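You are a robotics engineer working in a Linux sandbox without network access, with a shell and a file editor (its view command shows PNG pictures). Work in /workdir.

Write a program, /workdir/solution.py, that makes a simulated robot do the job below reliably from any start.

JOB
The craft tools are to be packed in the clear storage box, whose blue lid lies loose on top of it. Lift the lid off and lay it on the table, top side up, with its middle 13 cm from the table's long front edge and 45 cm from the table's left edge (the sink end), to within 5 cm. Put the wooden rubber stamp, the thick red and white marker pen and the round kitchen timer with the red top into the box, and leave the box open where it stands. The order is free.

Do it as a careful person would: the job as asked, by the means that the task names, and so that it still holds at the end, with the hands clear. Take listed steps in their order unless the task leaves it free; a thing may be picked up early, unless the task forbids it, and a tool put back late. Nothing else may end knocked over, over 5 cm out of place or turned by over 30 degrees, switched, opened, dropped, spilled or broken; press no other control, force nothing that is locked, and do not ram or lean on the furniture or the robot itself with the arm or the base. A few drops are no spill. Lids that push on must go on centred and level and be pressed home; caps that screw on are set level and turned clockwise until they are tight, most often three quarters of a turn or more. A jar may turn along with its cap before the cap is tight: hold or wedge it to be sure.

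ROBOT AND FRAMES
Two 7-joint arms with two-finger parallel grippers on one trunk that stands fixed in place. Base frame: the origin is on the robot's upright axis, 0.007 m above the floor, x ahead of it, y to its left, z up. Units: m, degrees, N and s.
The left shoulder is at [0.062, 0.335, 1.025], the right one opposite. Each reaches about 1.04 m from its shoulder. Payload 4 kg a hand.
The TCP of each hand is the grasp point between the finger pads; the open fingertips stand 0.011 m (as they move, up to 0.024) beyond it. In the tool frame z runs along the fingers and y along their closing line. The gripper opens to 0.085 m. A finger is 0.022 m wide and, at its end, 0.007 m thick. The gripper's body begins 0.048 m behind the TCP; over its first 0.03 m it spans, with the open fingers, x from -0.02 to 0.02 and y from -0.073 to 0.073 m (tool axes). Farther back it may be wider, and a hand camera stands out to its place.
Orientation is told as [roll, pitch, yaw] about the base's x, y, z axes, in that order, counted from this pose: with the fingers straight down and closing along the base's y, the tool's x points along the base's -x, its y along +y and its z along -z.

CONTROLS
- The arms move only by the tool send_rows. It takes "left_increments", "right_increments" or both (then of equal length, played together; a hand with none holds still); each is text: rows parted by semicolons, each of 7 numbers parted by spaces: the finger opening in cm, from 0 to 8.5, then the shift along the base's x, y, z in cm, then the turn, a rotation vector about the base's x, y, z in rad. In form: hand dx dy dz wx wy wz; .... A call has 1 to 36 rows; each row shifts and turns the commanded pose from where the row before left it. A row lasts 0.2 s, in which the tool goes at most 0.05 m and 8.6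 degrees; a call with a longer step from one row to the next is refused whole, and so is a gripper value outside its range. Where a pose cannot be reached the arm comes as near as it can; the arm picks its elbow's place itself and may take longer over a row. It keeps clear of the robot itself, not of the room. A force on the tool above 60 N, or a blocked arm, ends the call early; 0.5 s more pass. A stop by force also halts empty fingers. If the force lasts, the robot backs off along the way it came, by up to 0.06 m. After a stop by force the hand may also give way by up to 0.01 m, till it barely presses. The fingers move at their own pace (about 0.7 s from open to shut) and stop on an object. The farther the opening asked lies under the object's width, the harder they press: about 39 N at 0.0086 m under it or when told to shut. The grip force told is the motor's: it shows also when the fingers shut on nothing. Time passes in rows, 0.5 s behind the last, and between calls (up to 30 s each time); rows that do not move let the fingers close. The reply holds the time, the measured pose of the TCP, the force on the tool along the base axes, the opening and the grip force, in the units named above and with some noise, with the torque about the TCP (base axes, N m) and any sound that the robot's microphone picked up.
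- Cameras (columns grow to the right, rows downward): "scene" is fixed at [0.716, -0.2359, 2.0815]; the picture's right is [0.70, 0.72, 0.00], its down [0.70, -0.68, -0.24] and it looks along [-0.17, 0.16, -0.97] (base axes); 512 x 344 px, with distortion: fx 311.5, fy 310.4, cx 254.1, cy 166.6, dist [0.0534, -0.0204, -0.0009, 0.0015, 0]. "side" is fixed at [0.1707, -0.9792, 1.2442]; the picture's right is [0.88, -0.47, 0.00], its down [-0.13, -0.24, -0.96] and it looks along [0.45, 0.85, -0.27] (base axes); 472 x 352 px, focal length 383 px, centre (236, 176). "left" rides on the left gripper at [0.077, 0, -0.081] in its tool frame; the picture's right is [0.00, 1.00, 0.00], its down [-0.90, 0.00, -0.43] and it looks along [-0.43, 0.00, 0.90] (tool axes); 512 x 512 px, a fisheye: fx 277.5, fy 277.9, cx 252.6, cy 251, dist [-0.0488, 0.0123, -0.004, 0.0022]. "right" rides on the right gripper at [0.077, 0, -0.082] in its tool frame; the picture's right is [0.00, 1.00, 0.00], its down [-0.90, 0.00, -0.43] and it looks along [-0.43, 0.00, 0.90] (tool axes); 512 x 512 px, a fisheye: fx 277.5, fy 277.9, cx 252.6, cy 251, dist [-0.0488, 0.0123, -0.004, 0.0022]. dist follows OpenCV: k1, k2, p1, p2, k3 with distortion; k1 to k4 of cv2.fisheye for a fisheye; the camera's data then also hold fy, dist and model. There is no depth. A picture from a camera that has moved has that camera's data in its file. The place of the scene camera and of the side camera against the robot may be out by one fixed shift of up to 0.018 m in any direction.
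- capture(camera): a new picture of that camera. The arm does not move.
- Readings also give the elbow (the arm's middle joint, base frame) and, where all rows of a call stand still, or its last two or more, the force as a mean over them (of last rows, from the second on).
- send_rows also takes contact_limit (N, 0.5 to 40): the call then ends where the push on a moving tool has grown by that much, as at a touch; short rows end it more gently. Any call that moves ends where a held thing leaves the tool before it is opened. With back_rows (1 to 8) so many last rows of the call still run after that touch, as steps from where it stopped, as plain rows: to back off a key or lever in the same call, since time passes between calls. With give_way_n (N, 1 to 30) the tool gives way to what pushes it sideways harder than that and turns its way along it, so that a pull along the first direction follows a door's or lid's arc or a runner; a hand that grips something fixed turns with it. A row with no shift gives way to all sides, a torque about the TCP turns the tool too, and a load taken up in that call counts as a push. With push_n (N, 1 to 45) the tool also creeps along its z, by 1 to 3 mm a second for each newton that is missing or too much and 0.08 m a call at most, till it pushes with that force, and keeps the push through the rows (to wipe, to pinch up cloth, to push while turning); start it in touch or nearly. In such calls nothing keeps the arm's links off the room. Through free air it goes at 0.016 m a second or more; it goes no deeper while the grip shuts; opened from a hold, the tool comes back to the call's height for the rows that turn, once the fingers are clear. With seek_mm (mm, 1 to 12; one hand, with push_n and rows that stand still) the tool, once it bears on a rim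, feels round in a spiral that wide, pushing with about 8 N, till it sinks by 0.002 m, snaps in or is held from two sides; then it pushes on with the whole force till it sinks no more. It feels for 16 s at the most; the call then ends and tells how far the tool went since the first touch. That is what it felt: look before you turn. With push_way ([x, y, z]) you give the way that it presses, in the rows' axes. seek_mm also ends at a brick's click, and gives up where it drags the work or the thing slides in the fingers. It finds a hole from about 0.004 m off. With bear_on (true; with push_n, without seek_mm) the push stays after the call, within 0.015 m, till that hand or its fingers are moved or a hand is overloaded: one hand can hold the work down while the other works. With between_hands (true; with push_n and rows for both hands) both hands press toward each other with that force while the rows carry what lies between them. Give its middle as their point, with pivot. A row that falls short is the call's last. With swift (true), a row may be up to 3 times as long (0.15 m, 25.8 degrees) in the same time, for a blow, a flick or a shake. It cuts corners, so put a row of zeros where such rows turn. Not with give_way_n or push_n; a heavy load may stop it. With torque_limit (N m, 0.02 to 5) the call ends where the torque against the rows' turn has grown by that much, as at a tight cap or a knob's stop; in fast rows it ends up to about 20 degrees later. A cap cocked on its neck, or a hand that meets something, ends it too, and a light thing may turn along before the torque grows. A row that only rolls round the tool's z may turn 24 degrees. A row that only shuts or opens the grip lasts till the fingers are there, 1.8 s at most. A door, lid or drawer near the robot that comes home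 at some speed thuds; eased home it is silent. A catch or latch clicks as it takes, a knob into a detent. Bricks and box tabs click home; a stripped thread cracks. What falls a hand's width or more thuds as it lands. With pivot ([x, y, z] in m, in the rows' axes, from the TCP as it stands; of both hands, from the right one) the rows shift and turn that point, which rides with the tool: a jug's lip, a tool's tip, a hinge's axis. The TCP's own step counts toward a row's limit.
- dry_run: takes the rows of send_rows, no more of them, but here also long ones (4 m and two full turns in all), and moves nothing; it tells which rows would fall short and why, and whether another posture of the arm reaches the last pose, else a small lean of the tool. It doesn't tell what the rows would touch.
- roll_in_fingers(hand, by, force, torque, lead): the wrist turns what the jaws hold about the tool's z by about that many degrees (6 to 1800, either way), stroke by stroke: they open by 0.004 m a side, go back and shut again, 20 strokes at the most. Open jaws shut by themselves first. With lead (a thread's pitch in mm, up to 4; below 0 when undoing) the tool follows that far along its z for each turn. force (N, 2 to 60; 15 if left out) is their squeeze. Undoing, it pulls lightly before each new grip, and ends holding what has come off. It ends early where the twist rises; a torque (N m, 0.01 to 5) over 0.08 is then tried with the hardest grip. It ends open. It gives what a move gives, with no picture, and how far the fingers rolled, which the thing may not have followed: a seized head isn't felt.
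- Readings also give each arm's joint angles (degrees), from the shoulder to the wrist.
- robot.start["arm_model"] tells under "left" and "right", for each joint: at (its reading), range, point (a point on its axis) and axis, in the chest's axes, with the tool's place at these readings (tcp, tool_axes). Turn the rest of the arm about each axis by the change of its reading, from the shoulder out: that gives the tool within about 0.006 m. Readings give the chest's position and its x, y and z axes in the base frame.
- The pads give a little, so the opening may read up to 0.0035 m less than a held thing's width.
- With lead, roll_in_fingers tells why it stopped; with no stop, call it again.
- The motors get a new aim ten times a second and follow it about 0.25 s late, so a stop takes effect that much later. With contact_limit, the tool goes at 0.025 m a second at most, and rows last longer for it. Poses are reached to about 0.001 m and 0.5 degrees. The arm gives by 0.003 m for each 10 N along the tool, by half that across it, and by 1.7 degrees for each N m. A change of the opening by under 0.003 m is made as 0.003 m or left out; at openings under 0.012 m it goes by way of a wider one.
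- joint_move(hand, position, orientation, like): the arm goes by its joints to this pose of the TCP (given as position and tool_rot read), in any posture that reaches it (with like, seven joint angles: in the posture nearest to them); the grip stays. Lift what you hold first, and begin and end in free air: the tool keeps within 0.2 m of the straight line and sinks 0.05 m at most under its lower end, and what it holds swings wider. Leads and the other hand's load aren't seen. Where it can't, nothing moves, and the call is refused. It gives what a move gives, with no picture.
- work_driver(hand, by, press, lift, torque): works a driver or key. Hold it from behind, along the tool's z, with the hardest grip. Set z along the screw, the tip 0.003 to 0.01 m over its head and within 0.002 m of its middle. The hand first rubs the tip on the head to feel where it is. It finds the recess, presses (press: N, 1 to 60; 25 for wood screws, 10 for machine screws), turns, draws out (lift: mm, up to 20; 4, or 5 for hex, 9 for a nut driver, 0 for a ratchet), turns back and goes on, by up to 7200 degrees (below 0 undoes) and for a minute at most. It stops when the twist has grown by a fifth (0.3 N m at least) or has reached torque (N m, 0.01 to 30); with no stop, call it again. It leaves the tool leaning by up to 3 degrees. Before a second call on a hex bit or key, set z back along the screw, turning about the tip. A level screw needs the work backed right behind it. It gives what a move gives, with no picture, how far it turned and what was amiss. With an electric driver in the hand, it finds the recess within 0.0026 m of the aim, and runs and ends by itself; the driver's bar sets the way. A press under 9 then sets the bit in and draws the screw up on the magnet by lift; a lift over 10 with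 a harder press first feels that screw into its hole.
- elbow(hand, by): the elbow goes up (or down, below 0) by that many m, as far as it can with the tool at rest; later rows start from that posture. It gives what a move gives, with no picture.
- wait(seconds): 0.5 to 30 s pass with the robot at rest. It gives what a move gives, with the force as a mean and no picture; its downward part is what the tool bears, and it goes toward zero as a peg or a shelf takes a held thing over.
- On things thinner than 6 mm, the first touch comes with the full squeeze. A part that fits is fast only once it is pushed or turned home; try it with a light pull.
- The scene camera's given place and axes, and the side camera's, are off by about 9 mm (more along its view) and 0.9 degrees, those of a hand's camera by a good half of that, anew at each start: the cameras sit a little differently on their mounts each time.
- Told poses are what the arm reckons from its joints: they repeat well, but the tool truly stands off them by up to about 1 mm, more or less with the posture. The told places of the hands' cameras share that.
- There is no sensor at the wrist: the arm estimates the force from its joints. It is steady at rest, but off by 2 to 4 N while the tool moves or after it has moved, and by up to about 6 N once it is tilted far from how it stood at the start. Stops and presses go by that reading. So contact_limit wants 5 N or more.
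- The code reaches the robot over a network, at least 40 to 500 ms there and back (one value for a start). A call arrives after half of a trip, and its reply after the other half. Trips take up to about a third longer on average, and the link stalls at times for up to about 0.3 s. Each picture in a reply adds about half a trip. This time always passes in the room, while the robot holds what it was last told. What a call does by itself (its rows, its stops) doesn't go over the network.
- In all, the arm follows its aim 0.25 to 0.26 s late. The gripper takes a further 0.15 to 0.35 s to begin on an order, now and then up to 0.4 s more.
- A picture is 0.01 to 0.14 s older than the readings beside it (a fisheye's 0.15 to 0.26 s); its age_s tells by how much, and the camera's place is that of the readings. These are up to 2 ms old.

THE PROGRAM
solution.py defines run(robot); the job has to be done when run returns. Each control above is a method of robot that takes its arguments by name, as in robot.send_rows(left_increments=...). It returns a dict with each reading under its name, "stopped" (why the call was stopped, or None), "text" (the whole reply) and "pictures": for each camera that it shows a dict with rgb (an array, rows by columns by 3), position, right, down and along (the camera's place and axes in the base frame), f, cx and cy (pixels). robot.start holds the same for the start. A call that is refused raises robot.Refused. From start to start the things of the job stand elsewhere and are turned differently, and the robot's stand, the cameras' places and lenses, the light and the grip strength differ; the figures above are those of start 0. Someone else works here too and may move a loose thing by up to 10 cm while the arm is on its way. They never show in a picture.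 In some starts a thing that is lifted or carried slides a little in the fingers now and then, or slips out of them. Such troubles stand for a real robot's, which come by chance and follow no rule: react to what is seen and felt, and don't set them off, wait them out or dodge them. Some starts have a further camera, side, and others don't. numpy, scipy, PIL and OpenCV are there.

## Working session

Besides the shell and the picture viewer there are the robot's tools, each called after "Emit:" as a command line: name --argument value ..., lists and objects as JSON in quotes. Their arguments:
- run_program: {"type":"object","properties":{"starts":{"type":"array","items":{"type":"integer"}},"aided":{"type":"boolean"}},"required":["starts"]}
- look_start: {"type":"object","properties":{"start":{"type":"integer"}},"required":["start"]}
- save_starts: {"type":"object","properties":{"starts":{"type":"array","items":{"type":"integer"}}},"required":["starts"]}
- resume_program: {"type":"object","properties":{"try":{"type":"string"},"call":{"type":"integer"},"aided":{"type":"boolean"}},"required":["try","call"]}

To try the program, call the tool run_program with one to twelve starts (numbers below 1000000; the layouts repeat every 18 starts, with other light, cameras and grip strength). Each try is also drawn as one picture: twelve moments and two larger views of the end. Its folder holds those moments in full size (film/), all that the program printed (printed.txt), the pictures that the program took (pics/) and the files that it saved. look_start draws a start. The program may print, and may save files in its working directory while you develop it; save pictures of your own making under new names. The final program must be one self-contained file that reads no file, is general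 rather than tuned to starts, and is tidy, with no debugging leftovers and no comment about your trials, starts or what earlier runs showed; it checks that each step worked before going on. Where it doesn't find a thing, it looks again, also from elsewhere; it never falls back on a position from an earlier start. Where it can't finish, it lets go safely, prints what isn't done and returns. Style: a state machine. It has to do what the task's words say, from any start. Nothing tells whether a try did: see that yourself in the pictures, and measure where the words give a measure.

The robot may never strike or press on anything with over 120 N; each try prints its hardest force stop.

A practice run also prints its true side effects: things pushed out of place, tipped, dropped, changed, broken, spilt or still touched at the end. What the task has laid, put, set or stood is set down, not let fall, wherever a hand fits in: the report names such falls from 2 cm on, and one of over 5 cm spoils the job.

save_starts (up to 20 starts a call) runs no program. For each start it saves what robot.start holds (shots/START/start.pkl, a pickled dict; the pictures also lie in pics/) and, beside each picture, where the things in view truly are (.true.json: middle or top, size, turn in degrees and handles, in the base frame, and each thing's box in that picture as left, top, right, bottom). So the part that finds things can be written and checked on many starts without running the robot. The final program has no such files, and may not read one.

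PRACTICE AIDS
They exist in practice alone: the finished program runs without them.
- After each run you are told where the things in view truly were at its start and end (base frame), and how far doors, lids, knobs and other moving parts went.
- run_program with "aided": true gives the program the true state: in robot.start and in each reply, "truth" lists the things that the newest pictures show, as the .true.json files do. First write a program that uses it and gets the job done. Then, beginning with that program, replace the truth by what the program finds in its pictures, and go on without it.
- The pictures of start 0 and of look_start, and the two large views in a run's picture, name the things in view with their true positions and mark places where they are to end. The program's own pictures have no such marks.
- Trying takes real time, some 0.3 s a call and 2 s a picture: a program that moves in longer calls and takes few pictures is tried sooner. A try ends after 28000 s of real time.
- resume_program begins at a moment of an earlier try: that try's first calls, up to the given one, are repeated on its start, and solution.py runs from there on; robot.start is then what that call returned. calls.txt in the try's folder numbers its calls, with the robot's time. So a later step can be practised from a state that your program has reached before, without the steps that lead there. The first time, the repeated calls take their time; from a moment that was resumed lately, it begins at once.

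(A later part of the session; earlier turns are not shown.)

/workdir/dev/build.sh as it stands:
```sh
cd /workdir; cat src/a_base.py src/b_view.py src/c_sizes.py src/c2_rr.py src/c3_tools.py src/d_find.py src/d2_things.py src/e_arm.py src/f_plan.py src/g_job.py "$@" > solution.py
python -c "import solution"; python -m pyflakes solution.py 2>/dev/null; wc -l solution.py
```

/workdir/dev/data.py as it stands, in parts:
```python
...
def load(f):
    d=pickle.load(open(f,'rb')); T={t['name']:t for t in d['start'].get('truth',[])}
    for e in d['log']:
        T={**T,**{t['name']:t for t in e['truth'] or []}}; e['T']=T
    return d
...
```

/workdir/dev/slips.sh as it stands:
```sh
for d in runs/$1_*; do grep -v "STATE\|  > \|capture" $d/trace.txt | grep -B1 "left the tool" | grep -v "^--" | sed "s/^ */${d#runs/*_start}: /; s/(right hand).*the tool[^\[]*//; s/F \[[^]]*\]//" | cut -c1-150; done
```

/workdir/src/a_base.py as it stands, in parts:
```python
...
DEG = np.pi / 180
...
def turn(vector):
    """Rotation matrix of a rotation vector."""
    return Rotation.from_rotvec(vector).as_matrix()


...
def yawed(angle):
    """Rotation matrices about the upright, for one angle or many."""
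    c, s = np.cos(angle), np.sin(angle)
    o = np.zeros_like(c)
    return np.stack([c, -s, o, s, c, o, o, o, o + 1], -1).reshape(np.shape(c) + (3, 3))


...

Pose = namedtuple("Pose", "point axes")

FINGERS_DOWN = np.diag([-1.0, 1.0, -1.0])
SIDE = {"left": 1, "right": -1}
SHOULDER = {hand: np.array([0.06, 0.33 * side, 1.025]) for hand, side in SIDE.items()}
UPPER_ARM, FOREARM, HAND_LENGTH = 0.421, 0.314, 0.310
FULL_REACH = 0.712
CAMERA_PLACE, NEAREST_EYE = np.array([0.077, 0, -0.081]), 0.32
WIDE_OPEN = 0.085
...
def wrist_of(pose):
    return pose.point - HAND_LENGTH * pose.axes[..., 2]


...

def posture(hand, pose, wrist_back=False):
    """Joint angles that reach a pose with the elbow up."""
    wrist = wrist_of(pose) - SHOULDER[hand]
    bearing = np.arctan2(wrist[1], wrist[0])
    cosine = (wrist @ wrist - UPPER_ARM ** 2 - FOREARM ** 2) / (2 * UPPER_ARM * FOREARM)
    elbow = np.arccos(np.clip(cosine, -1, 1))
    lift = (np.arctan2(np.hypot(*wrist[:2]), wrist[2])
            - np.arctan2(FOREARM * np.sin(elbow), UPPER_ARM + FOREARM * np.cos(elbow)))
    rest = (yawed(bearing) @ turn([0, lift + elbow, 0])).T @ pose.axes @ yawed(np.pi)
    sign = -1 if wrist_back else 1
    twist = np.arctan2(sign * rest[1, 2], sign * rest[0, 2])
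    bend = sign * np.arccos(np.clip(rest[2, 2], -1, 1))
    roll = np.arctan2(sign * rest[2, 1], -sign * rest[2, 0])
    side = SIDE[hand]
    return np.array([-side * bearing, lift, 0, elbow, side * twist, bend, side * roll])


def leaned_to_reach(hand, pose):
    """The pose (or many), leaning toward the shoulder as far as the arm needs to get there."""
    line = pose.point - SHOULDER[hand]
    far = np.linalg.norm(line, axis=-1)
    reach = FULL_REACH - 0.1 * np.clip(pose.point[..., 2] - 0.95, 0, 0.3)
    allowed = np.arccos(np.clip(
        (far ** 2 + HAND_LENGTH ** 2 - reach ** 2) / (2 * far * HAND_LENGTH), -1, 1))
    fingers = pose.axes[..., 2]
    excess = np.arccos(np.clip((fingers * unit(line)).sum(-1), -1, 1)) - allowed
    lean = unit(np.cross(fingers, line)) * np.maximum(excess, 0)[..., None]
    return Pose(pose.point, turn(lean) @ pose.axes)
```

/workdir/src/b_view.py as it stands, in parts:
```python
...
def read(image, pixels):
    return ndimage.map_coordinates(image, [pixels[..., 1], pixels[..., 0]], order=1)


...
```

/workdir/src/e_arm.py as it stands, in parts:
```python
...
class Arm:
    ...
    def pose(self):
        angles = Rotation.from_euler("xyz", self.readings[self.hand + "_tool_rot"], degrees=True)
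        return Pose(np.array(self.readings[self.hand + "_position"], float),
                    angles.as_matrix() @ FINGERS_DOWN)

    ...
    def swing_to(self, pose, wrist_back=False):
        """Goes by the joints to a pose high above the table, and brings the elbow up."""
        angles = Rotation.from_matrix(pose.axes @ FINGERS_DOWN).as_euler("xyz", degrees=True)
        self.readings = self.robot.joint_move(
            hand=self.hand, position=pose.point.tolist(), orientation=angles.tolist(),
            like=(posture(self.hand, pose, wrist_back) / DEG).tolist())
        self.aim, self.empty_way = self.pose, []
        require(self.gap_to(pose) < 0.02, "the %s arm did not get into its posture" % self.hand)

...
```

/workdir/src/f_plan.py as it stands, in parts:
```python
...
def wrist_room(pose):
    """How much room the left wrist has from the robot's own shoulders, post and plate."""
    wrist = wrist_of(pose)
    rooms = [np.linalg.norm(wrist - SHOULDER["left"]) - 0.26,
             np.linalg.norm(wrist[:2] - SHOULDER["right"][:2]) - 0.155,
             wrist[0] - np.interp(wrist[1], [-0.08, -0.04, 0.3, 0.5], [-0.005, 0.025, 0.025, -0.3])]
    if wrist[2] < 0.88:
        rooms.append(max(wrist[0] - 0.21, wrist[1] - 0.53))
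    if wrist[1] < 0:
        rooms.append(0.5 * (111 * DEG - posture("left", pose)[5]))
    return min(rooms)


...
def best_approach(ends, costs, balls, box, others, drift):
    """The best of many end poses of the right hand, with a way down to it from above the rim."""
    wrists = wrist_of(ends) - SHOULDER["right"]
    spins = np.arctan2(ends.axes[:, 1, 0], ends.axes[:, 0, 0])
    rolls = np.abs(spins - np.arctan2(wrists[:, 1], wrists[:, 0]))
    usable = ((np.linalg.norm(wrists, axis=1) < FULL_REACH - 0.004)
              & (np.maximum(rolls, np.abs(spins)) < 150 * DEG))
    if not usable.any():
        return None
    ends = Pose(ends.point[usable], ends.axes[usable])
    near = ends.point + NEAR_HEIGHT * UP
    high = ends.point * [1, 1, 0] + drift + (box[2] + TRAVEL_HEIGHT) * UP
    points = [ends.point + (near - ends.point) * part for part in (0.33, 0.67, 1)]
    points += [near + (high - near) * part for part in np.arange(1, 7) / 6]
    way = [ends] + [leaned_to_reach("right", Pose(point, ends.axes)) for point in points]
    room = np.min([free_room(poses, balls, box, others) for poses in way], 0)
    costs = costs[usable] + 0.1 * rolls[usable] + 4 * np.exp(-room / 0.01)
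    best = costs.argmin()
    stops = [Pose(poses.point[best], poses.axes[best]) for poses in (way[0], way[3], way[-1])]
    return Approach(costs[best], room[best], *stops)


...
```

Emit:
run_program --starts '[30,15,24,37,42,43,44,45]' --aided true

```text
start 30: the program ran to its end; ended at 342 s after 120 calls; force stops 0; side effects: none; picture: runs/024_start30/film.png
truly, at the start (base frame, m): box lid middle [0.606, 0.105, 1.023], turned 175.0 degrees; kitchen timer middle [0.667, -0.453, 0.787], turned 94.0 degrees; storage box middle [0.586, 0.107, 0.89], turned 85.0 degrees; rubber stamp middle [0.72, -0.21, 0.808], turned 11.0 degrees; marker pen middle [0.742, -0.374, 0.778], turned -91.0 degrees
truly, at the end (base frame, m): box lid middle [0.535, 0.532, 0.782], turned 165.0 degrees; wooden table leaf top [0.586, 0.15, 0.769], turned -86.0 degrees; kitchen timer middle [0.623, 0.014, 0.827], turned -131.0 degrees; storage box middle [0.586, 0.107, 0.89], turned 85.0 degrees; rubber stamp middle [0.559, 0.175, 0.823], turned 23.0 degrees; marker pen middle [0.583, 0.061, 0.818], turned 28.0 degrees; dial middle [0.623, 0.014, 0.857], turned to 0.0 degrees (shut 0.0, open 355.0); plywood blank middle [0.594, 0.114, 0.803], turned 88.0 degrees; plywood blank middle [0.59, 0.107, 0.791], turned 85.0 degrees; plywood blank middle [0.585, 0.099, 0.779], turned 82.0 degrees; red paste jar middle [0.857, -0.107, 0.793], turned 9.0 degrees; red paste lid middle [0.831, -0.186, 0.778], turned -86.0 degrees
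truly, parts that move: dial turns from 0 (shut) to 355 (open) degrees: 0 at the start, 0 to 0 on the way, 0 at the end
Setback in carry_tool: the right hand lost what it held
The job is done.

start 15: the program ran to its end; ended at 362 s after 125 calls; force stops 0; side effects: none; picture: runs/024_start15/film.png
truly, at the start (base frame, m): box lid middle [0.441, 0.1, 1.038], turned 4.0 degrees; kitchen timer middle [0.61, -0.399, 0.801], turned -110.0 degrees; storage box middle [0.461, 0.101, 0.905], turned -86.0 degrees; rubber stamp middle [0.605, -0.165, 0.823], turned 78.0 degrees; marker pen middle [0.413, -0.371, 0.793], turned -91.0 degrees; plywood blank middle [0.454, 0.093, 0.818], turned -83.0 degrees; plywood blank middle [0.457, 0.101, 0.806], turned -86.0 degrees; plywood blank middle [0.461, 0.109, 0.794], turned -89.0 degrees
truly, at the end (base frame, m): box lid middle [0.411, 0.532, 0.796], turned -23.0 degrees; wooden table leaf top [0.464, 0.154, 0.784], turned -85.0 degrees; kitchen timer middle [0.513, 0.013, 0.841], turned 26.0 degrees; storage box middle [0.461, 0.101, 0.905], turned -86.0 degrees; rubber stamp middle [0.424, 0.175, 0.863], turned 78.0 degrees; marker pen middle [0.464, 0.07, 0.833], turned 49.0 degrees; dial middle [0.513, 0.013, 0.872], turned to 0.0 degrees (shut 0.0, open 355.0); plywood blank middle [0.454, 0.093, 0.818], turned -83.0 degrees; plywood blank middle [0.457, 0.101, 0.806], turned -86.0 degrees; plywood blank middle [0.461, 0.109, 0.794], turned -89.0 degrees; red paste jar middle [0.74, -0.097, 0.808], turned 10.0 degrees; red paste lid middle [0.716, -0.178, 0.793], turned -85.0 degrees
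truly, parts that move: dial turns from 0 (shut) to 355 (open) degrees: 0 at the start, 0 to 0 on the way, 0 at the end
Setback in carry_tool: the right hand lost what it held
Setback in reach_tool: it found no way there; nothing moved
The job is done.

start 24: the program ran to its end; ended at 286 s after 101 calls; force stops 0; side effects: none; picture: runs/024_start24/film.png
truly, at the start (base frame, m): box lid middle [0.618, -0.053, 1.031], turned 174.0 degrees; kitchen timer middle [0.664, -0.611, 0.795], turned -91.0 degrees; storage box middle [0.598, -0.051, 0.898], turned 84.0 degrees; rubber stamp middle [0.544, -0.33, 0.816], turned 155.0 degrees; marker pen middle [0.537, -0.541, 0.787], turned -172.0 degrees
truly, at the end (base frame, m): box lid middle [0.641, 0.409, 0.789], turned 164.0 degrees; wooden table leaf top [0.647, 0.018, 0.778], turned -94.0 degrees; kitchen timer middle [0.589, -0.142, 0.835], turned 9.0 degrees; storage box middle [0.598, -0.051, 0.898], turned 84.0 degrees; rubber stamp middle [0.576, 0.039, 0.856], turned 177.0 degrees; marker pen middle [0.6, -0.051, 0.826], turned -151.0 degrees; dial middle [0.589, -0.142, 0.865], turned to 0.1 degrees (shut 0.0, open 355.0); plywood blank middle [0.607, -0.043, 0.811], turned 87.0 degrees; plywood blank middle [0.602, -0.051, 0.799], turned 84.0 degrees; plywood blank middle [0.597, -0.059, 0.787], turned 81.0 degrees
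truly, parts that move: dial turns from 0 (shut) to 355 (open) degrees: 0 at the start, 0 to 0.1 on the way, 0.1 at the end
The job is done.

start 37: the program ran to its end; ended at 373 s after 133 calls; force stops 0; side effects: none; picture: runs/024_start37/film.png
truly, at the start (base frame, m): box lid middle [0.53, -0.122, 1.036], turned -8.0 degrees; kitchen timer middle [0.572, -0.507, 0.8], turned 31.0 degrees; storage box middle [0.55, -0.124, 0.904], turned -98.0 degrees; rubber stamp middle [0.452, -0.503, 0.822], turned 82.0 degrees; marker pen middle [0.598, -0.666, 0.792], turned -63.0 degrees; plywood blank middle [0.541, -0.131, 0.817], turned -95.0 degrees; plywood blank middle [0.546, -0.124, 0.805], turned -98.0 degrees
truly, at the end (base frame, m): box lid middle [0.586, 0.395, 0.794], turned -22.0 degrees; wooden table leaf top [0.584, 0.011, 0.783], turned -95.0 degrees; kitchen timer middle [0.511, -0.182, 0.84], turned 91.0 degrees; storage box middle [0.55, -0.124, 0.904], turned -98.0 degrees; rubber stamp middle [0.527, -0.058, 0.862], turned 121.0 degrees; marker pen middle [0.595, -0.129, 0.831], turned 83.0 degrees; dial middle [0.511, -0.182, 0.87], turned to 0.0 degrees (shut 0.0, open 355.0); plywood blank middle [0.541, -0.131, 0.817], turned -95.0 degrees; plywood blank middle [0.546, -0.124, 0.805], turned -98.0 degrees; plywood blank middle [0.551, -0.116, 0.793], turned -101.0 degrees; red paste jar middle [0.811, -0.285, 0.806], turned 0.0 degrees; red paste lid middle [0.773, -0.359, 0.791], turned -95.0 degrees
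truly, parts that move: dial turns from 0 (shut) to 355 (open) degrees: 0 at the start, 0 to 0 on the way, 0 at the end
Setback in carry_tool: the right hand lost what it held
Setback in carry_tool: the right hand lost what it held
The job is done.

start 42: the program ran to its end; ended at 298 s after 101 calls; force stops 0; side effects: none; picture: runs/024_start42/film.png
truly, at the start (base frame, m): box lid middle [0.618, -0.053, 1.038], turned 174.0 degrees; kitchen timer middle [0.664, -0.611, 0.801], turned -91.0 degrees; storage box middle [0.598, -0.051, 0.905], turned 84.0 degrees; rubber stamp middle [0.544, -0.329, 0.823], turned 155.0 degrees; marker pen middle [0.537, -0.54, 0.793], turned -172.0 degrees
truly, at the end (base frame, m): box lid middle [0.636, 0.413, 0.796], turned 164.0 degrees; wooden table leaf top [0.647, 0.018, 0.784], turned -94.0 degrees; kitchen timer middle [0.587, -0.139, 0.841], turned 9.0 degrees; storage box middle [0.598, -0.051, 0.905], turned 84.0 degrees; rubber stamp middle [0.577, 0.042, 0.863], turned 175.0 degrees; marker pen middle [0.597, -0.049, 0.833], turned -152.0 degrees; dial middle [0.587, -0.139, 0.872], turned to 0.0 degrees (shut 0.0, open 355.0); plywood blank middle [0.607, -0.043, 0.818], turned 87.0 degrees; plywood blank middle [0.602, -0.051, 0.806], turned 84.0 degrees; plywood blank middle [0.597, -0.058, 0.794], turned 81.0 degrees
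truly, parts that move: dial turns from 0 (shut) to 355 (open) degrees: 0 at the start, 0 to 0 on the way, 0 at the end
The job is done.

start 43: the program ran to its end; ended at 301 s after 98 calls; force stops 0; side effects: none; picture: runs/024_start43/film.png
truly, at the start (base frame, m): box lid middle [0.627, 0.022, 1.041], turned 1.0 degrees; kitchen timer middle [0.728, -0.337, 0.805], turned 90.0 degrees; storage box middle [0.647, 0.023, 0.909], turned -89.0 degrees; rubber stamp middle [0.552, -0.519, 0.827], turned 89.0 degrees; marker pen middle [0.64, -0.44, 0.797], turned 6.0 degrees
truly, at the end (base frame, m): box lid middle [0.587, 0.478, 0.8], turned -11.0 degrees; kitchen timer middle [0.619, -0.049, 0.845], turned 108.0 degrees; storage box middle [0.647, 0.023, 0.909], turned -89.0 degrees; rubber stamp middle [0.616, 0.101, 0.867], turned -152.0 degrees; marker pen middle [0.647, 0.056, 0.837], turned 25.0 degrees; dial middle [0.619, -0.049, 0.875], turned to 0.1 degrees (shut 0.0, open 355.0); plywood blank middle [0.64, 0.015, 0.822], turned -86.0 degrees; plywood blank middle [0.643, 0.023, 0.81], turned -89.0 degrees; plywood blank middle [0.647, 0.031, 0.798], turned -92.0 degrees
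truly, parts that move: dial turns from 0 (shut) to 355 (open) degrees: 0 at the start, 0 to 0.1 on the way, 0.1 at the end
The job is done.

start 44: the program ran to its end; ended at 523 s after 172 calls; force stops 0; side effects: none; picture: runs/024_start44/film.png
truly, at the start (base frame, m): box lid middle [0.679, -0.012, 1.04], turned 167.0 degrees; kitchen timer middle [0.663, -0.395, 0.804], turned 158.0 degrees; storage box middle [0.66, -0.007, 0.907], turned 77.0 degrees; rubber stamp middle [0.561, -0.534, 0.825], turned 135.0 degrees; marker pen middle [0.553, -0.311, 0.796], turned -99.0 degrees
truly, at the end (base frame, m): box lid middle [0.673, 0.449, 0.798], turned 169.0 degrees; wooden table leaf top [0.678, 0.067, 0.786], turned -94.0 degrees; kitchen timer middle [0.687, -0.107, 0.844], turned 29.0 degrees; storage box middle [0.66, -0.007, 0.907], turned 77.0 degrees; rubber stamp middle [0.658, 0.09, 0.848], turned -2.0 degrees; marker pen middle [0.66, -0.011, 0.835], turned 61.0 degrees; plywood blank middle [0.67, -0.001, 0.82], turned 80.0 degrees; dial middle [0.687, -0.107, 0.874], turned to 0.9 degrees (shut 0.0, open 355.0); plywood blank middle [0.664, -0.008, 0.808], turned 77.0 degrees; plywood blank middle [0.658, -0.015, 0.796], turned 74.0 degrees
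truly, parts that move: dial turns from 0 (shut) to 355 (open) degrees: 0 at the start, 0 to 5.4 on the way, 0.9 at the end
Setback in carry_tool: the right hand lost what it held
Setback in carry_tool: the right hand lost what it held
Setback in carry_tool: the right hand lost what it held
Setback in carry_tool: the right hand lost what it held
The job is done.

start 45: the program ran to its end; ended at 287 s after 99 calls; force stops 0; side effects: none; picture: runs/024_start45/film.png
truly, at the start (base frame, m): box lid middle [0.605, 0.057, 1.029], turned 5.0 degrees; wooden table leaf top [0.599, 0.126, 0.775], turned -85.0 degrees; kitchen timer middle [0.663, -0.211, 0.793], turned 107.0 degrees; storage box middle [0.625, 0.059, 0.896], turned -85.0 degrees; rubber stamp middle [0.764, -0.267, 0.814], turned 145.0 degrees; marker pen middle [0.758, -0.578, 0.784], turned 92.0 degrees
truly, at the end (base frame, m): box lid middle [0.525, 0.504, 0.787], turned -8.0 degrees; kitchen timer middle [0.606, -0.02, 0.832], turned -133.0 degrees; storage box middle [0.625, 0.059, 0.896], turned -85.0 degrees; rubber stamp middle [0.603, 0.13, 0.854], turned 166.0 degrees; marker pen middle [0.624, 0.058, 0.824], turned -148.0 degrees; dial middle [0.606, -0.02, 0.863], turned to 0.0 degrees (shut 0.0, open 355.0); plywood blank middle [0.618, 0.05, 0.809], turned -82.0 degrees; plywood blank middle [0.621, 0.058, 0.797], turned -85.0 degrees; plywood blank middle [0.624, 0.067, 0.785], turned -88.0 degrees; red paste jar middle [0.877, -0.122, 0.799], turned 10.0 degrees
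truly, parts that move: dial turns from 0 (shut) to 355 (open) degrees: 0 at the start, 0 to 0 on the way, 0 at the end
The job is done.
```

```bash
cd /workdir && bash dev/slips.sh 024; grep -n -B14 -A14 "SETBACK" runs/024_start15/trace.txt | cut -c1-220 | tail -60
```

```text
15: 88 r 245.2 [0.6111, -0.3983, 0.8112]  0.0612 25.9 [0.61, -0.399, 0.802] -110.0 0   
15: 89 r 249.9 [0.4879, -0.2835, 0.8876]  0.0456 2.2 [0.512, -0.306, 0.801] -108.0 0 stopped in row 17 
30: 48 r 121.9 [0.7203, -0.2112, 0.8257]  0.0253 45.1 [0.72, -0.211, 0.809] 11.0 1   
30: 49 r 125.9 [0.5978, -0.2166, 0.884]  0.0 25.5 [0.571, -0.136, 0.785] 43.0 90 stopped in row 14 
37: 88 r 239.1 [0.5998, -0.6623, 0.8118]  0.0167 36.8 [0.598, -0.666, 0.792] -64.0 0   
37: 89 r 244.7 [0.5008, -0.473, 0.8406]  0.0 28.0 [0.486, -0.482, 0.79] -38.0 54 stopped in row 22 
37: 106 r 296.1 [0.4881, -0.4808, 0.81]  0.0167 37.1 [0.485, -0.482, 0.79] -38.0 55   
37: 107 r 301.2 [0.4965, -0.4934, 0.8393]  0.0 28.9 [0.499, -0.5, 0.791] 64.0 36 stopped in row 19 
44: 69 r 184.4 [0.6642, -0.3947, 0.8124]  0.0616 33.0 [0.663, -0.394, 0.804] 158.0 0   
44: 70 r 187.0 [0.64, -0.3826, 0.8879]  0.0396 1.5 [0.663, -0.394, 0.804] 161.0 0 stopped in row 6 
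44: 87 r 234.8 [0.6633, -0.3948, 0.8116]  0.0612 32.7 [0.662, -0.394, 0.804] 161.0 0   
44: 88 r 237.3 [0.652, -0.3886, 0.8878]  0.0 18.4 [0.651, -0.39, 0.804] 161.0 0 stopped in row 5 
44: 105 r 298.1 [0.6525, -0.3907, 0.8137]  0.0612 32.3 [0.651, -0.39, 0.804] 161.0 0   
44: 106 r 304.1 [0.5779, -0.3843, 0.8888]  0.0 26.6 [0.579, -0.39, 0.804] -110.0 0 stopped in row 23 
44: 145 r 430.6 [0.5637, -0.537, 0.8433]  0.0248 33.5 [0.561, -0.536, 0.826] 134.0 2   
44: 146 r 436.0 [0.5916, -0.3272, 0.9005]  0.0 26.4 [0.659, -0.397, 0.81] -43.0 107 stopped in row 21 
126-   > candidates ['kit r0 [ 0.613 -0.398  0.784  0.   ] 0.43', 'kit r0 [ 0.613 -0.398  0.784  0.   ] 0.43', 'kit r0 [ 0.315 -0.19   0.784  0.   ] 0.11'] 0.4s
127-STATE choose_tool mar r0 [0.464 0.071 0.824 7.144] 0.59 
128-   > choose_take cost 0.19 room 0.244 [-0.34  0.06 -0.94] 0.9s
129-STATE reach_tool kit r0 [ 0.613 -0.398  0.784  0.   ] 0.43 
130-   82 r 235.5 [0.6149, -0.3993, 1.1261] F [-0.6, -1.4, -0.1] 0.085 0.1 [0.61, -0.399, 0.801] -110.0 0   [ -8  37   0  39  -1 104  -2]
131-   83 capture right #25
132-   84 r 237.7 [0.6142, -0.3985, 0.8962] F [0.0, -0.7, 0.3] 0.085 0.1 [0.61, -0.399, 0.801] -110.0 0   
133-   85 capture right #26
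134-STATE grip_tool kit r0 [ 0.61  -0.399  0.784  0.   ] 0.61 
135-   86 r 239.1 [0.6112, -0.3979, 0.8966] F [0.2, -1.4, 0.1] 0.085 0.0 [0.61, -0.399, 0.801] -110.0 0   
136-   87 r 243.1 [0.6108, -0.3981, 0.8108] F [0.0, -0.9, 0.1] 0.085 0.0 [0.61, -0.399, 0.801] -110.0 0   
137-   88 r 245.2 [0.6111, -0.3983, 0.8112] F [0.1, -1.5, 0.1] 0.0612 25.9 [0.61, -0.399, 0.802] -110.0 0   
138-STATE carry_tool kit r0 [ 0.61  -0.399  0.784  0.   ] 0.61 
139-   89 r 249.9 [0.4879, -0.2835, 0.8876] F [-0.9, 0.0, -0.2] 0.0456 2.2 [0.512, -0.306, 0.801] -108.0 0 stopped in row 17 (right hand): the held thing left the tool; the comm  
140:SETBACK
141-   put room 0.022 cost 1.21
142-STATE recover  
143-   90 r 251.9 [0.4878, -0.2833, 0.8878] F [-0.3, 0.0, -1.3] 0.0644 0.0 [0.512, -0.306, 0.801] -108.0 0   
144-   91 r 259.7 [0.4825, -0.1974, 1.0272] F [0.3, -1.6, 0.1] 0.0644 0.0 [0.512, -0.306, 0.801] -108.0 0   
145-   92 r 264.1 [0.5102, 0.0154, 1.1268] F [0.1, -1.3, 1.4] 0.0644 0.1 [0.512, -0.306, 0.801] -108.0 0   
146-   93 r 265.5 [0.511, 0.0149, 1.1266] F [0.0, -1.1, 0.8] 0.085 0.0 [0.512, -0.306, 0.801] -108.0 0   
147-STATE find_tools  ['rub r0 [0.425 0.175 0.824 1.374] 0.36', 'mar r0 [0.464 0.072 0.824 0.87 ] 0.54']
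148-   94 r 274.1 [0.3409, 0.0009, 1.2004] F [1.1, -0.5, 0.3] 0.085 0.0 [0.512, -0.306, 0.801] -108.0 0   [ 61   8  -3  74  20  88 -63]
149-   95 capture right #27
150-   96 r 276.2 [0.3994, -0.2195, 1.1305] F [0.0, -0.8, 0.6] 0.085 0.1 [0.512, -0.306, 0.801] -108.0 0   
151-   97 capture right #28
152-   98 r 279.0 [0.42, -0.4585, 1.1001] F [0.8, -1.2, 0.9] 0.085 0.1 [0.512, -0.306, 0.801] -108.0 0   
153-   99 capture right #29
154-   > fit_box [0.461  0.1005 0.7842 0.0683] 0.25 2.7s
155-   > candidates ['kit r0 [ 0.515 -0.306  0.784  0.   ] 0.43', 'kit r0 [ 0.515 -0.306  0.784  0.   ] 0.43', 'kit r0 [ 0.315 -0.189  0.784  0.   ] 0.11'] 0.5s
156-   > fallen_candidates ['kit r0 [ 0.515 -0.306  0.784  0.   ] 0.44', 'kit r0 [ 0.515 -0.306  0.784  0.   ] 0.43', 'kit r0 [ 0.515 -0.306  0.784  0.   ] 0.43'] 11.6s
157-STATE choose_tool kit r0 [ 0.61  -0.399  0.784  0.   ] 0.61 
158-   > choose_take cost 0.19 room 0.136 [-0.34  0.   -0.94] 0.9s
159-STATE reach_tool kit r0 [ 0.515 -0.306  0.784  0.   ] 0.44 
160:SETBACK
161-STATE recover  
162-   101 r 293.5 [0.42, -0.4584, 1.1001] F [0.7, -1.5, 0.9] 0.085 0.0 [0.512, -0.306, 0.801] -108.0 0   
163-   102 r 294.7 [0.42, -0.4584, 1.1001] F [0.7, -1.5, 0.8] 0.085 0.1 [0.512, -0.306, 0.801] -108.0 0   
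164-STATE find_tools  ['rub r0 [0.425 0.175 0.824 1.374] 0.36', 'mar r0 [0.464 0.072 0.824 0.87 ] 0.54']
165-   103 r 300.1 [0.3407, 0.0002, 1.2004] F [-0.2, -2.2, 0.7] 0.085 0.0 [0.512, -0.306, 0.801] -108.0 0   [ 65   8   2  74  20  88 -62]
166-   104 capture right #30
167-   105 r 302.3 [0.3995, -0.2195, 1.1307] F [0.5, -1.5, 1.5] 0.085 0.1 [0.512, -0.306, 0.801] -108.0 0   
168-   106 capture right #31
169-   107 r 305.0 [0.4193, -0.4585, 1.1005] F [0.4, -0.9, -0.1] 0.085 0.0 [0.512, -0.306, 0.801] -108.0 0   
170-   108 capture right #32
171-   > fit_box [0.4613 0.1005 0.7842 0.0695] 0.24 1.6s
172-   > candidates ['kit r0 [ 0.515 -0.307  0.784  0.   ] 0.44', 'kit r0 [ 0.515 -0.307  0.784  0.   ] 0.44', 'kit r0 [ 0.315 -0.189  0.784  0.   ] 0.11'] 0.5s
173-   > fallen_candidates ['kit r0 [ 0.515 -0.307  0.784  0.   ] 0.44', 'kit r0 [ 0.515 -0.307  0.784  0.   ] 0.44', 'kit r0 [ 0.515 -0.307  0.784  0.   ] 0.44'] 8.8s
174-STATE choose_tool kit r0 [ 0.515 -0.306  0.784  0.   ] 0.44 
```

View /workdir/runs/024_start44/film.png

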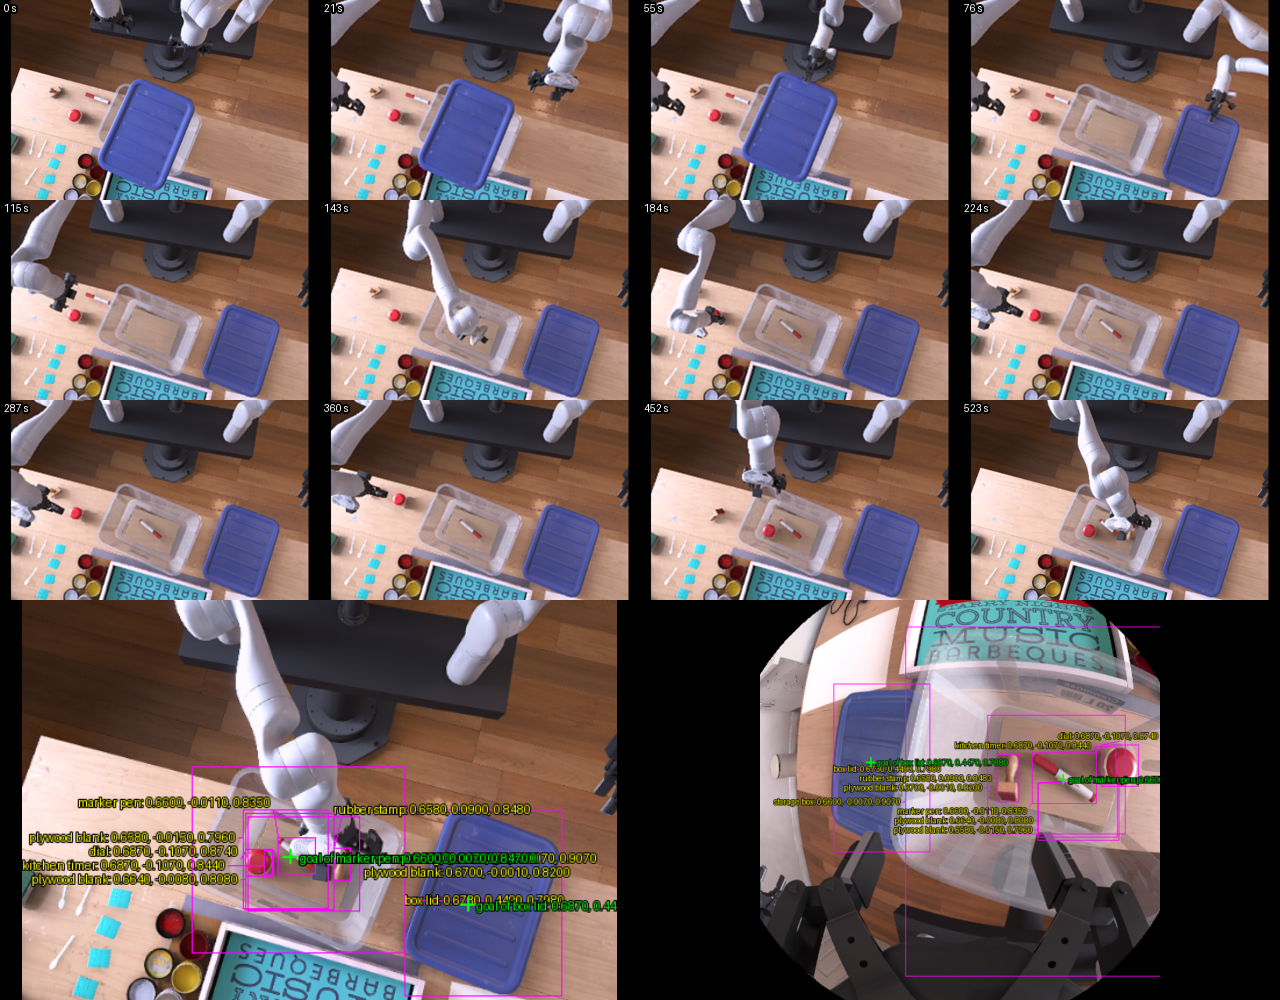

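```bash
cd /workdir && sed -n 174,200p runs/024_start15/trace.txt | cut -c1-220; grep -n "joint_move" runs/024_start15/calls.txt | cut -c1-400 | tail -5; grep -l "found no way" runs/*/printed.txt
```

```text
STATE choose_tool kit r0 [ 0.515 -0.306  0.784  0.   ] 0.44 
   > choose_take cost 0.19 room 0.136 [-0.34  0.   -0.94] 0.9s
STATE reach_tool kit r0 [ 0.515 -0.307  0.784  0.   ] 0.44 
   109 r 321.1 [0.5145, -0.3069, 1.1265] F [-0.5, -0.4, 0.0] 0.085 0.1 [0.512, -0.306, 0.801] -108.0 0   [  7  35  12  46  -6 117   1]
   110 capture right #33
   111 r 323.1 [0.5166, -0.3069, 0.8961] F [-0.6, -0.4, -0.2] 0.085 0.1 [0.512, -0.306, 0.801] -108.0 0   
   112 capture right #34
STATE grip_tool kit r0 [ 0.513 -0.306  0.784  0.   ] 0.59 
   113 r 325.9 [0.5151, -0.3051, 0.8962] F [-1.1, -0.4, 0.1] 0.085 0.1 [0.512, -0.306, 0.801] -108.0 0   
   114 r 329.9 [0.5149, -0.3054, 0.8109] F [-1.2, -0.7, -0.2] 0.085 0.1 [0.512, -0.306, 0.801] -108.0 0   
   115 r 332.1 [0.5151, -0.3054, 0.8113] F [-0.8, -0.6, 0.0] 0.062 26.0 [0.512, -0.306, 0.801] -108.0 0   
STATE carry_tool kit r0 [ 0.513 -0.306  0.784  0.   ] 0.59 
   116 r 338.6 [0.4905, -0.3139, 0.8869] F [1.3, -1.3, -1.3] 0.0616 24.8 [0.492, -0.316, 0.873] 25.0 0   
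   117 r 341.4 [0.51, 0.0147, 1.1267] F [-0.5, -1.5, -1.5] 0.0616 25.2 [0.512, 0.013, 1.113] 25.0 0   
   put room 0.020 cost 1.30
STATE set_tool_down kit r0 [0.512 0.014 0.824 2.443] 0.59 
   118 r 349.2 [0.5112, 0.0145, 0.9582] F [-0.7, -1.2, -2.1] 0.0616 24.4 [0.513, 0.013, 0.945] 26.0 0   
   119 r 354.7 [0.511, 0.0151, 0.8547] F [-0.1, -0.8, 0.9] 0.0616 25.2 [0.513, 0.013, 0.841] 26.0 0 stopped in row 25 (right hand): the force on the tool changed by as mu  
   120 r 356.1 [0.511, 0.0151, 0.8547] F [0.3, -0.6, 0.8] 0.0807 0.1 [0.513, 0.013, 0.841] 26.0 0   
   121 r 358.0 [0.511, 0.0145, 0.9358] F [0.3, -1.8, 0.7] 0.0807 0.0 [0.513, 0.013, 0.841] 26.0 0   
   122 capture right #35
   123 r 359.8 [0.5107, 0.0147, 1.1262] F [-0.6, -1.0, 1.4] 0.0807 0.1 [0.513, 0.013, 0.841] 26.0 0   
   124 r 361.3 [0.5107, 0.0148, 1.126] F [-0.7, -1.0, 1.4] 0.0846 0.1 [0.513, 0.013, 0.841] 26.0 0   
STATE find_tools  ['rub r0 [0.425 0.175 0.824 1.374] 0.36', 'mar r0 [0.464 0.072 0.824 0.87 ] 0.54', 'kit r0 [0.512 0.014 0.824 0.   ] 0.52']
STATE check_lid  
   125 capture left #36
   > fit_lid [ 0.4121  0.5343  0.7842 -0.392 ] 0.72 0.3s
76:76 224.2 s joint_move
82:82 235.5 s joint_move
94:94 274.1 s joint_move
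102:102 300.1 s joint_move
108:108 321.1 s joint_move
runs/011_start15/printed.txt
runs/024_start15/printed.txt
```

```bash
cd /workdir && python - <<'E'
import re
p='src/a_base.py'; s=open(p).read()
old=s[s.index('def posture('):s.index('def leaned_to_reach')]
new='''def posture(hand, pose, wrist_back=False):
    """Joint angles that reach a pose (or many) with the elbow up."""
    x, y, z = (wrist_of(pose) - SHOULDER[hand]).T
    bearing, out = np.arctan2(y, x), np.hypot(x, y)
    cosine = (out ** 2 + z ** 2 - UPPER_ARM ** 2 - FOREARM ** 2) / (2 * UPPER_ARM * FOREARM)
    elbow = np.arccos(np.clip(cosine, -1, 1))
    lift = np.arctan2(out, z) - np.angle(UPPER_ARM + FOREARM * np.exp(1j * elbow))
    forearm = yawed(bearing) @ turn(np.multiply.outer(lift + elbow, [0, 1, 0]))
    rest = forearm.swapaxes(-1, -2) @ pose.axes @ yawed(np.pi)
    sign, side = -1 if wrist_back else 1, SIDE[hand]
    twist = np.arctan2(sign * rest[..., 1, 2], sign * rest[..., 0, 2])
    bend = sign * np.arccos(np.clip(rest[..., 2, 2], -1, 1))
    roll = np.arctan2(sign * rest[..., 2, 1], -sign * rest[..., 2, 0])
    return Joints(-side * bearing, lift, 0, elbow, side * twist, bend, side * roll)


'''
s=s.replace(old,new)
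s=s.replace('Pose = namedtuple("Pose", "point axes")\n','Pose = namedtuple("Pose", "point axes")\nJoints = namedtuple("Joints", "bearing lift swivel elbow twist bend roll")\n')
s=s.replace('FULL_REACH = 0.712\n','FULL_REACH, FULL_BEND = 0.712, 111 * DEG\n')
open(p,'w').write(s)
p='src/e_arm.py'; s=open(p).read()
s=s.replace("like=(posture(self.hand, pose, wrist_back) / DEG).tolist())","like=np.degrees(posture(self.hand, pose, wrist_back)).tolist())")
open(p,'w').write(s)
p='src/f_plan.py'; s=open(p).read()
s=s.replace('0.5 * (111 * DEG - posture("left", pose)[5])','0.5 * (FULL_BEND - posture("left", pose).bend)')
s=s.replace('''    costs = costs[usable] + 0.1 * rolls[usable] + 4 * np.exp(-room / 0.01)
''','''    strain = np.maximum(posture("right", way[-1]).bend - FULL_BEND, 0)
    costs = costs[usable] + 0.1 * rolls[usable] + 20 * strain + 4 * np.exp(-room / 0.01)
''')
open(p,'w').write(s)
E
bash dev/build.sh dev/spy.py; cat dev/t_order.py | head -60; python - <<'E'
import pickle
s=pickle.load(open('/workdir/shots/0/start.pkl','rb'))
for j in s['arm_model']['right'].get('joints',[]) if isinstance(s['arm_model']['right'],dict) else s['arm_model']['right']: print(j)
E
```

```text
1554 solution.py
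exec(open('dev/data.py').read())
import json
for s in range(18)[int(sys.argv[1])::2]:
    T={}
    for f in glob.glob('shots/%d/**/*.true.json'%s,recursive=True):
        d=json.load(open(f)); d=d if isinstance(d,list) else d.get('things',d)
        for t in d: T[t['name']]=t
    box=place_of(T['storage box']); loose={n:Thing(n,RESTS[n][0],place_of(T[n]),1) for n in RESTS}; packed=[]; out=[]
    while loose:
        plans=[]
        for tool in sorted(loose.values(),key=lambda t:-to_local(box,t.place[:3])[1]):
            others=[o for o in loose.values() if o is not tool]
            take=choose_take(tool,box,others+packed); plans+=[(tool,take)] if take else []
            if take and take.room>0.012: break
        tool,take=max(plans,key=lambda p:p[1].room); del loose[tool.name]
        put=plan_put(tool,take.end,box,packed); t0=time.time()
        lo,ov=plan_carry(tool,take.end,put,box,list(loose.values()),[0.03 if 'marker' in tool.name else 0.06,0.1]); S=stacked(in_steps(lo+ov,0.01,0.1))
        room=free_room(S,load_balls(tool,take.end),box,list(loose.values()))[5:].min()
        tilt=np.degrees(np.arccos(np.clip((S.axes@take.end.axes.T)[:,2,2],-1,1))); low=S.point[:,2]<take.end.point[2]+0.11
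        out.append('%s%d take %2.0f put %2.0f %s way %2.0f lean %2.0f tilt %2.0f/%2.0f'%(tool.name[:3],len(plans),1000*take.room,1000*put.room,'%.1fs'%(time.time()-t0)+str([round(100*x) for x in(to_local(box,ov[0].point)[0],-to_local(box,ov[0].point)[1]-BOX_HALF[1],min(-to_local(box,p.point)[1]-BOX_HALF[1] for p in ov if p.point[2]<take.end.point[2]+BOX_HEIGHT+.0451))]),1000*room,np.degrees(np.arccos(-take.end.axes[2,2])),tilt[low].max(),tilt.max()))
        packed.append(tool.carried(take.end,put.end))
    print('%2d'%s,' | '.join(out))
```

```bash
cd /workdir && python - <<'E'
import pickle
s=pickle.load(open('/workdir/shots/0/start.pkl','rb'))
print(s['arm_model']['right'])
E
(python dev/t_order.py 0 > /tmp/o0 & python dev/t_order.py 1 > /tmp/o1; wait; cat /tmp/o0 /tmp/o1 | sort -n | sed 's/[0-9.]*s\[[^]]*\]//g')
```

```text
{'at': [44.61, -1.89, 16.51, 79.1, 0.58, 102.65, 151.97], 'range': [[-175.0, 175.0], [-126.0, 126.0], [-175.0, 175.0], [2.0, 145.0], [-175.0, 175.0], [-117.0, 117.0], [-175.0, 175.0]], 'point': [[0.06, -0.33, -0.1284], [0.0638, -0.3338, 0.0], [0.0633, -0.3432, 0.2103], [0.0554, -0.3425, 0.4206], [0.2319, -0.2414, 0.4665], [0.3231, -0.1928, 0.4898], [0.3232, -0.1926, 0.3223]], 'axis': [[0.0, 0.0, 1.0], [-0.7023, 0.7119, 0.0], [0.0234, 0.0231, -0.9995], [-0.4711, 0.882, 0.0094], [-0.8614, -0.4578, -0.2199], [-0.4692, 0.8831, -0.0004], [-0.001, 0.0, 1.0]], 'slides': [False, False, False, False, False, False, False], 'tcp': [0.3233, -0.1926, 0.1803], 'tool_axes': [[-1.0, 0.0008, -0.001], [0.0008, 1.0, 0.0001], [0.001, 0.0, -1.0]]}
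 0 mar1 take 44 put 51  way 24 lean  0 tilt  0/19 | rub1 take 77 put 30  way 29 lean 10 tilt  2/20 | kit1 take 300 put 18  way 36 lean 10 tilt  0/16
 1 kit1 take 44 put 39  way 35 lean  0 tilt  0/ 0 | rub1 take 122 put 43  way 31 lean  0 tilt  0/ 0 | mar1 take 220 put 17  way 43 lean 12 tilt  0/ 0
 2 kit1 take 55 put 37  way 35 lean  0 tilt  0/ 3 | mar1 take 75 put 33  way 31 lean 10 tilt  0/ 7 | rub1 take 137 put 24  way 29 lean 20 tilt  1/17
 3 rub1 take 40 put 47  way 31 lean 10 tilt  2/20 | mar1 take 52 put 38  way 36 lean 10 tilt  0/ 5 | kit1 take 269 put 18  way 27 lean 20 tilt  0/13
 4 rub1 take 33 put 39  way 29 lean 10 tilt  0/18 | kit1 take 85 put 30  way 36 lean  0 tilt  0/ 4 | mar1 take 366 put 17  way 29 lean  0 tilt  0/19
 5 rub1 take 57 put 32  way 30 lean 20 tilt  0/11 | kit1 take 154 put 36  way 35 lean  0 tilt  0/ 5 | mar1 take 236 put 18  way 44 lean 12 tilt  0/ 8
 6 rub1 take 56 put 37  way 30 lean 10 tilt  0/14 | mar1 take 78 put 34  way 42 lean 10 tilt  0/ 0 | kit1 take 279 put 28  way 37 lean  0 tilt  0/ 1
 7 kit1 take 48 put 30  way 36 lean  0 tilt  0/ 9 | mar1 take 59 put 32  way 34 lean 10 tilt  0/11 | rub1 take 284 put 24  way 29 lean 20 tilt  1/13
 8 mar1 take 55 put 48  way 26 lean  0 tilt  0/ 0 | kit1 take 84 put 20  way 36 lean 10 tilt  0/ 0 | rub1 take 306 put 24  way 29 lean 20 tilt  0/19
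 9 kit1 take 40 put 26  way 36 lean 10 tilt  2/18 | rub1 take 70 put 40  way 30 lean 10 tilt  0/15 | mar1 take 340 put 18  way 30 lean 12 tilt  0/ 9
10 kit1 take 52 put 28  way 31 lean 10 tilt  0/17 | mar1 take 31 put 37  way 39 lean 20 tilt  0/16 | rub1 take 253 put 17  way 29 lean  0 tilt  1/20
11 rub1 take 38 put 26  way 30 lean 20 tilt  1/17 | kit1 take 44 put 34  way 36 lean 10 tilt  2/23 | mar1 take 332 put 14  way 42 lean 10 tilt  0/18
12 rub1 take 47 put 29  way 30 lean 10 tilt  0/17 | mar1 take 45 put 40  way 29 lean 10 tilt  0/ 9 | kit1 take 322 put 21  way 33 lean 20 tilt  0/15
13 kit2 take 41 put 38  way 35 lean  0 tilt  0/ 0 | mar1 take 57 put 32  way 27 lean  0 tilt  0/ 9 | rub1 take 137 put 26  way 30 lean 30 tilt  0/ 0
14 kit1 take 73 put 31  way 32 lean 10 tilt  0/16 | rub1 take 121 put 38  way 30 lean 30 tilt  0/17 | mar1 take 345 put  9  way 32 lean 17 tilt  0/20
15 rub1 take 47 put 40  way 30 lean 10 tilt  0/12 | mar1 take 109 put 45  way 32 lean 10 tilt  0/ 0 | kit1 take 244 put 22  way 34 lean 20 tilt  0/ 0
16 kit1 take 36 put 36  way 35 lean 10 tilt  1/19 | rub1 take 30 put 40  way 30 lean 20 tilt  0/12 | mar1 take 137 put 12  way 31 lean 10 tilt  0/20
17 rub1 take 41 put 40  way 27 lean 10 tilt  0/ 9 | kit1 take 79 put 29  way 36 lean  0 tilt  0/ 0 | mar1 take 269 put 17  way 29 lean  0 tilt  0/ 9
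```

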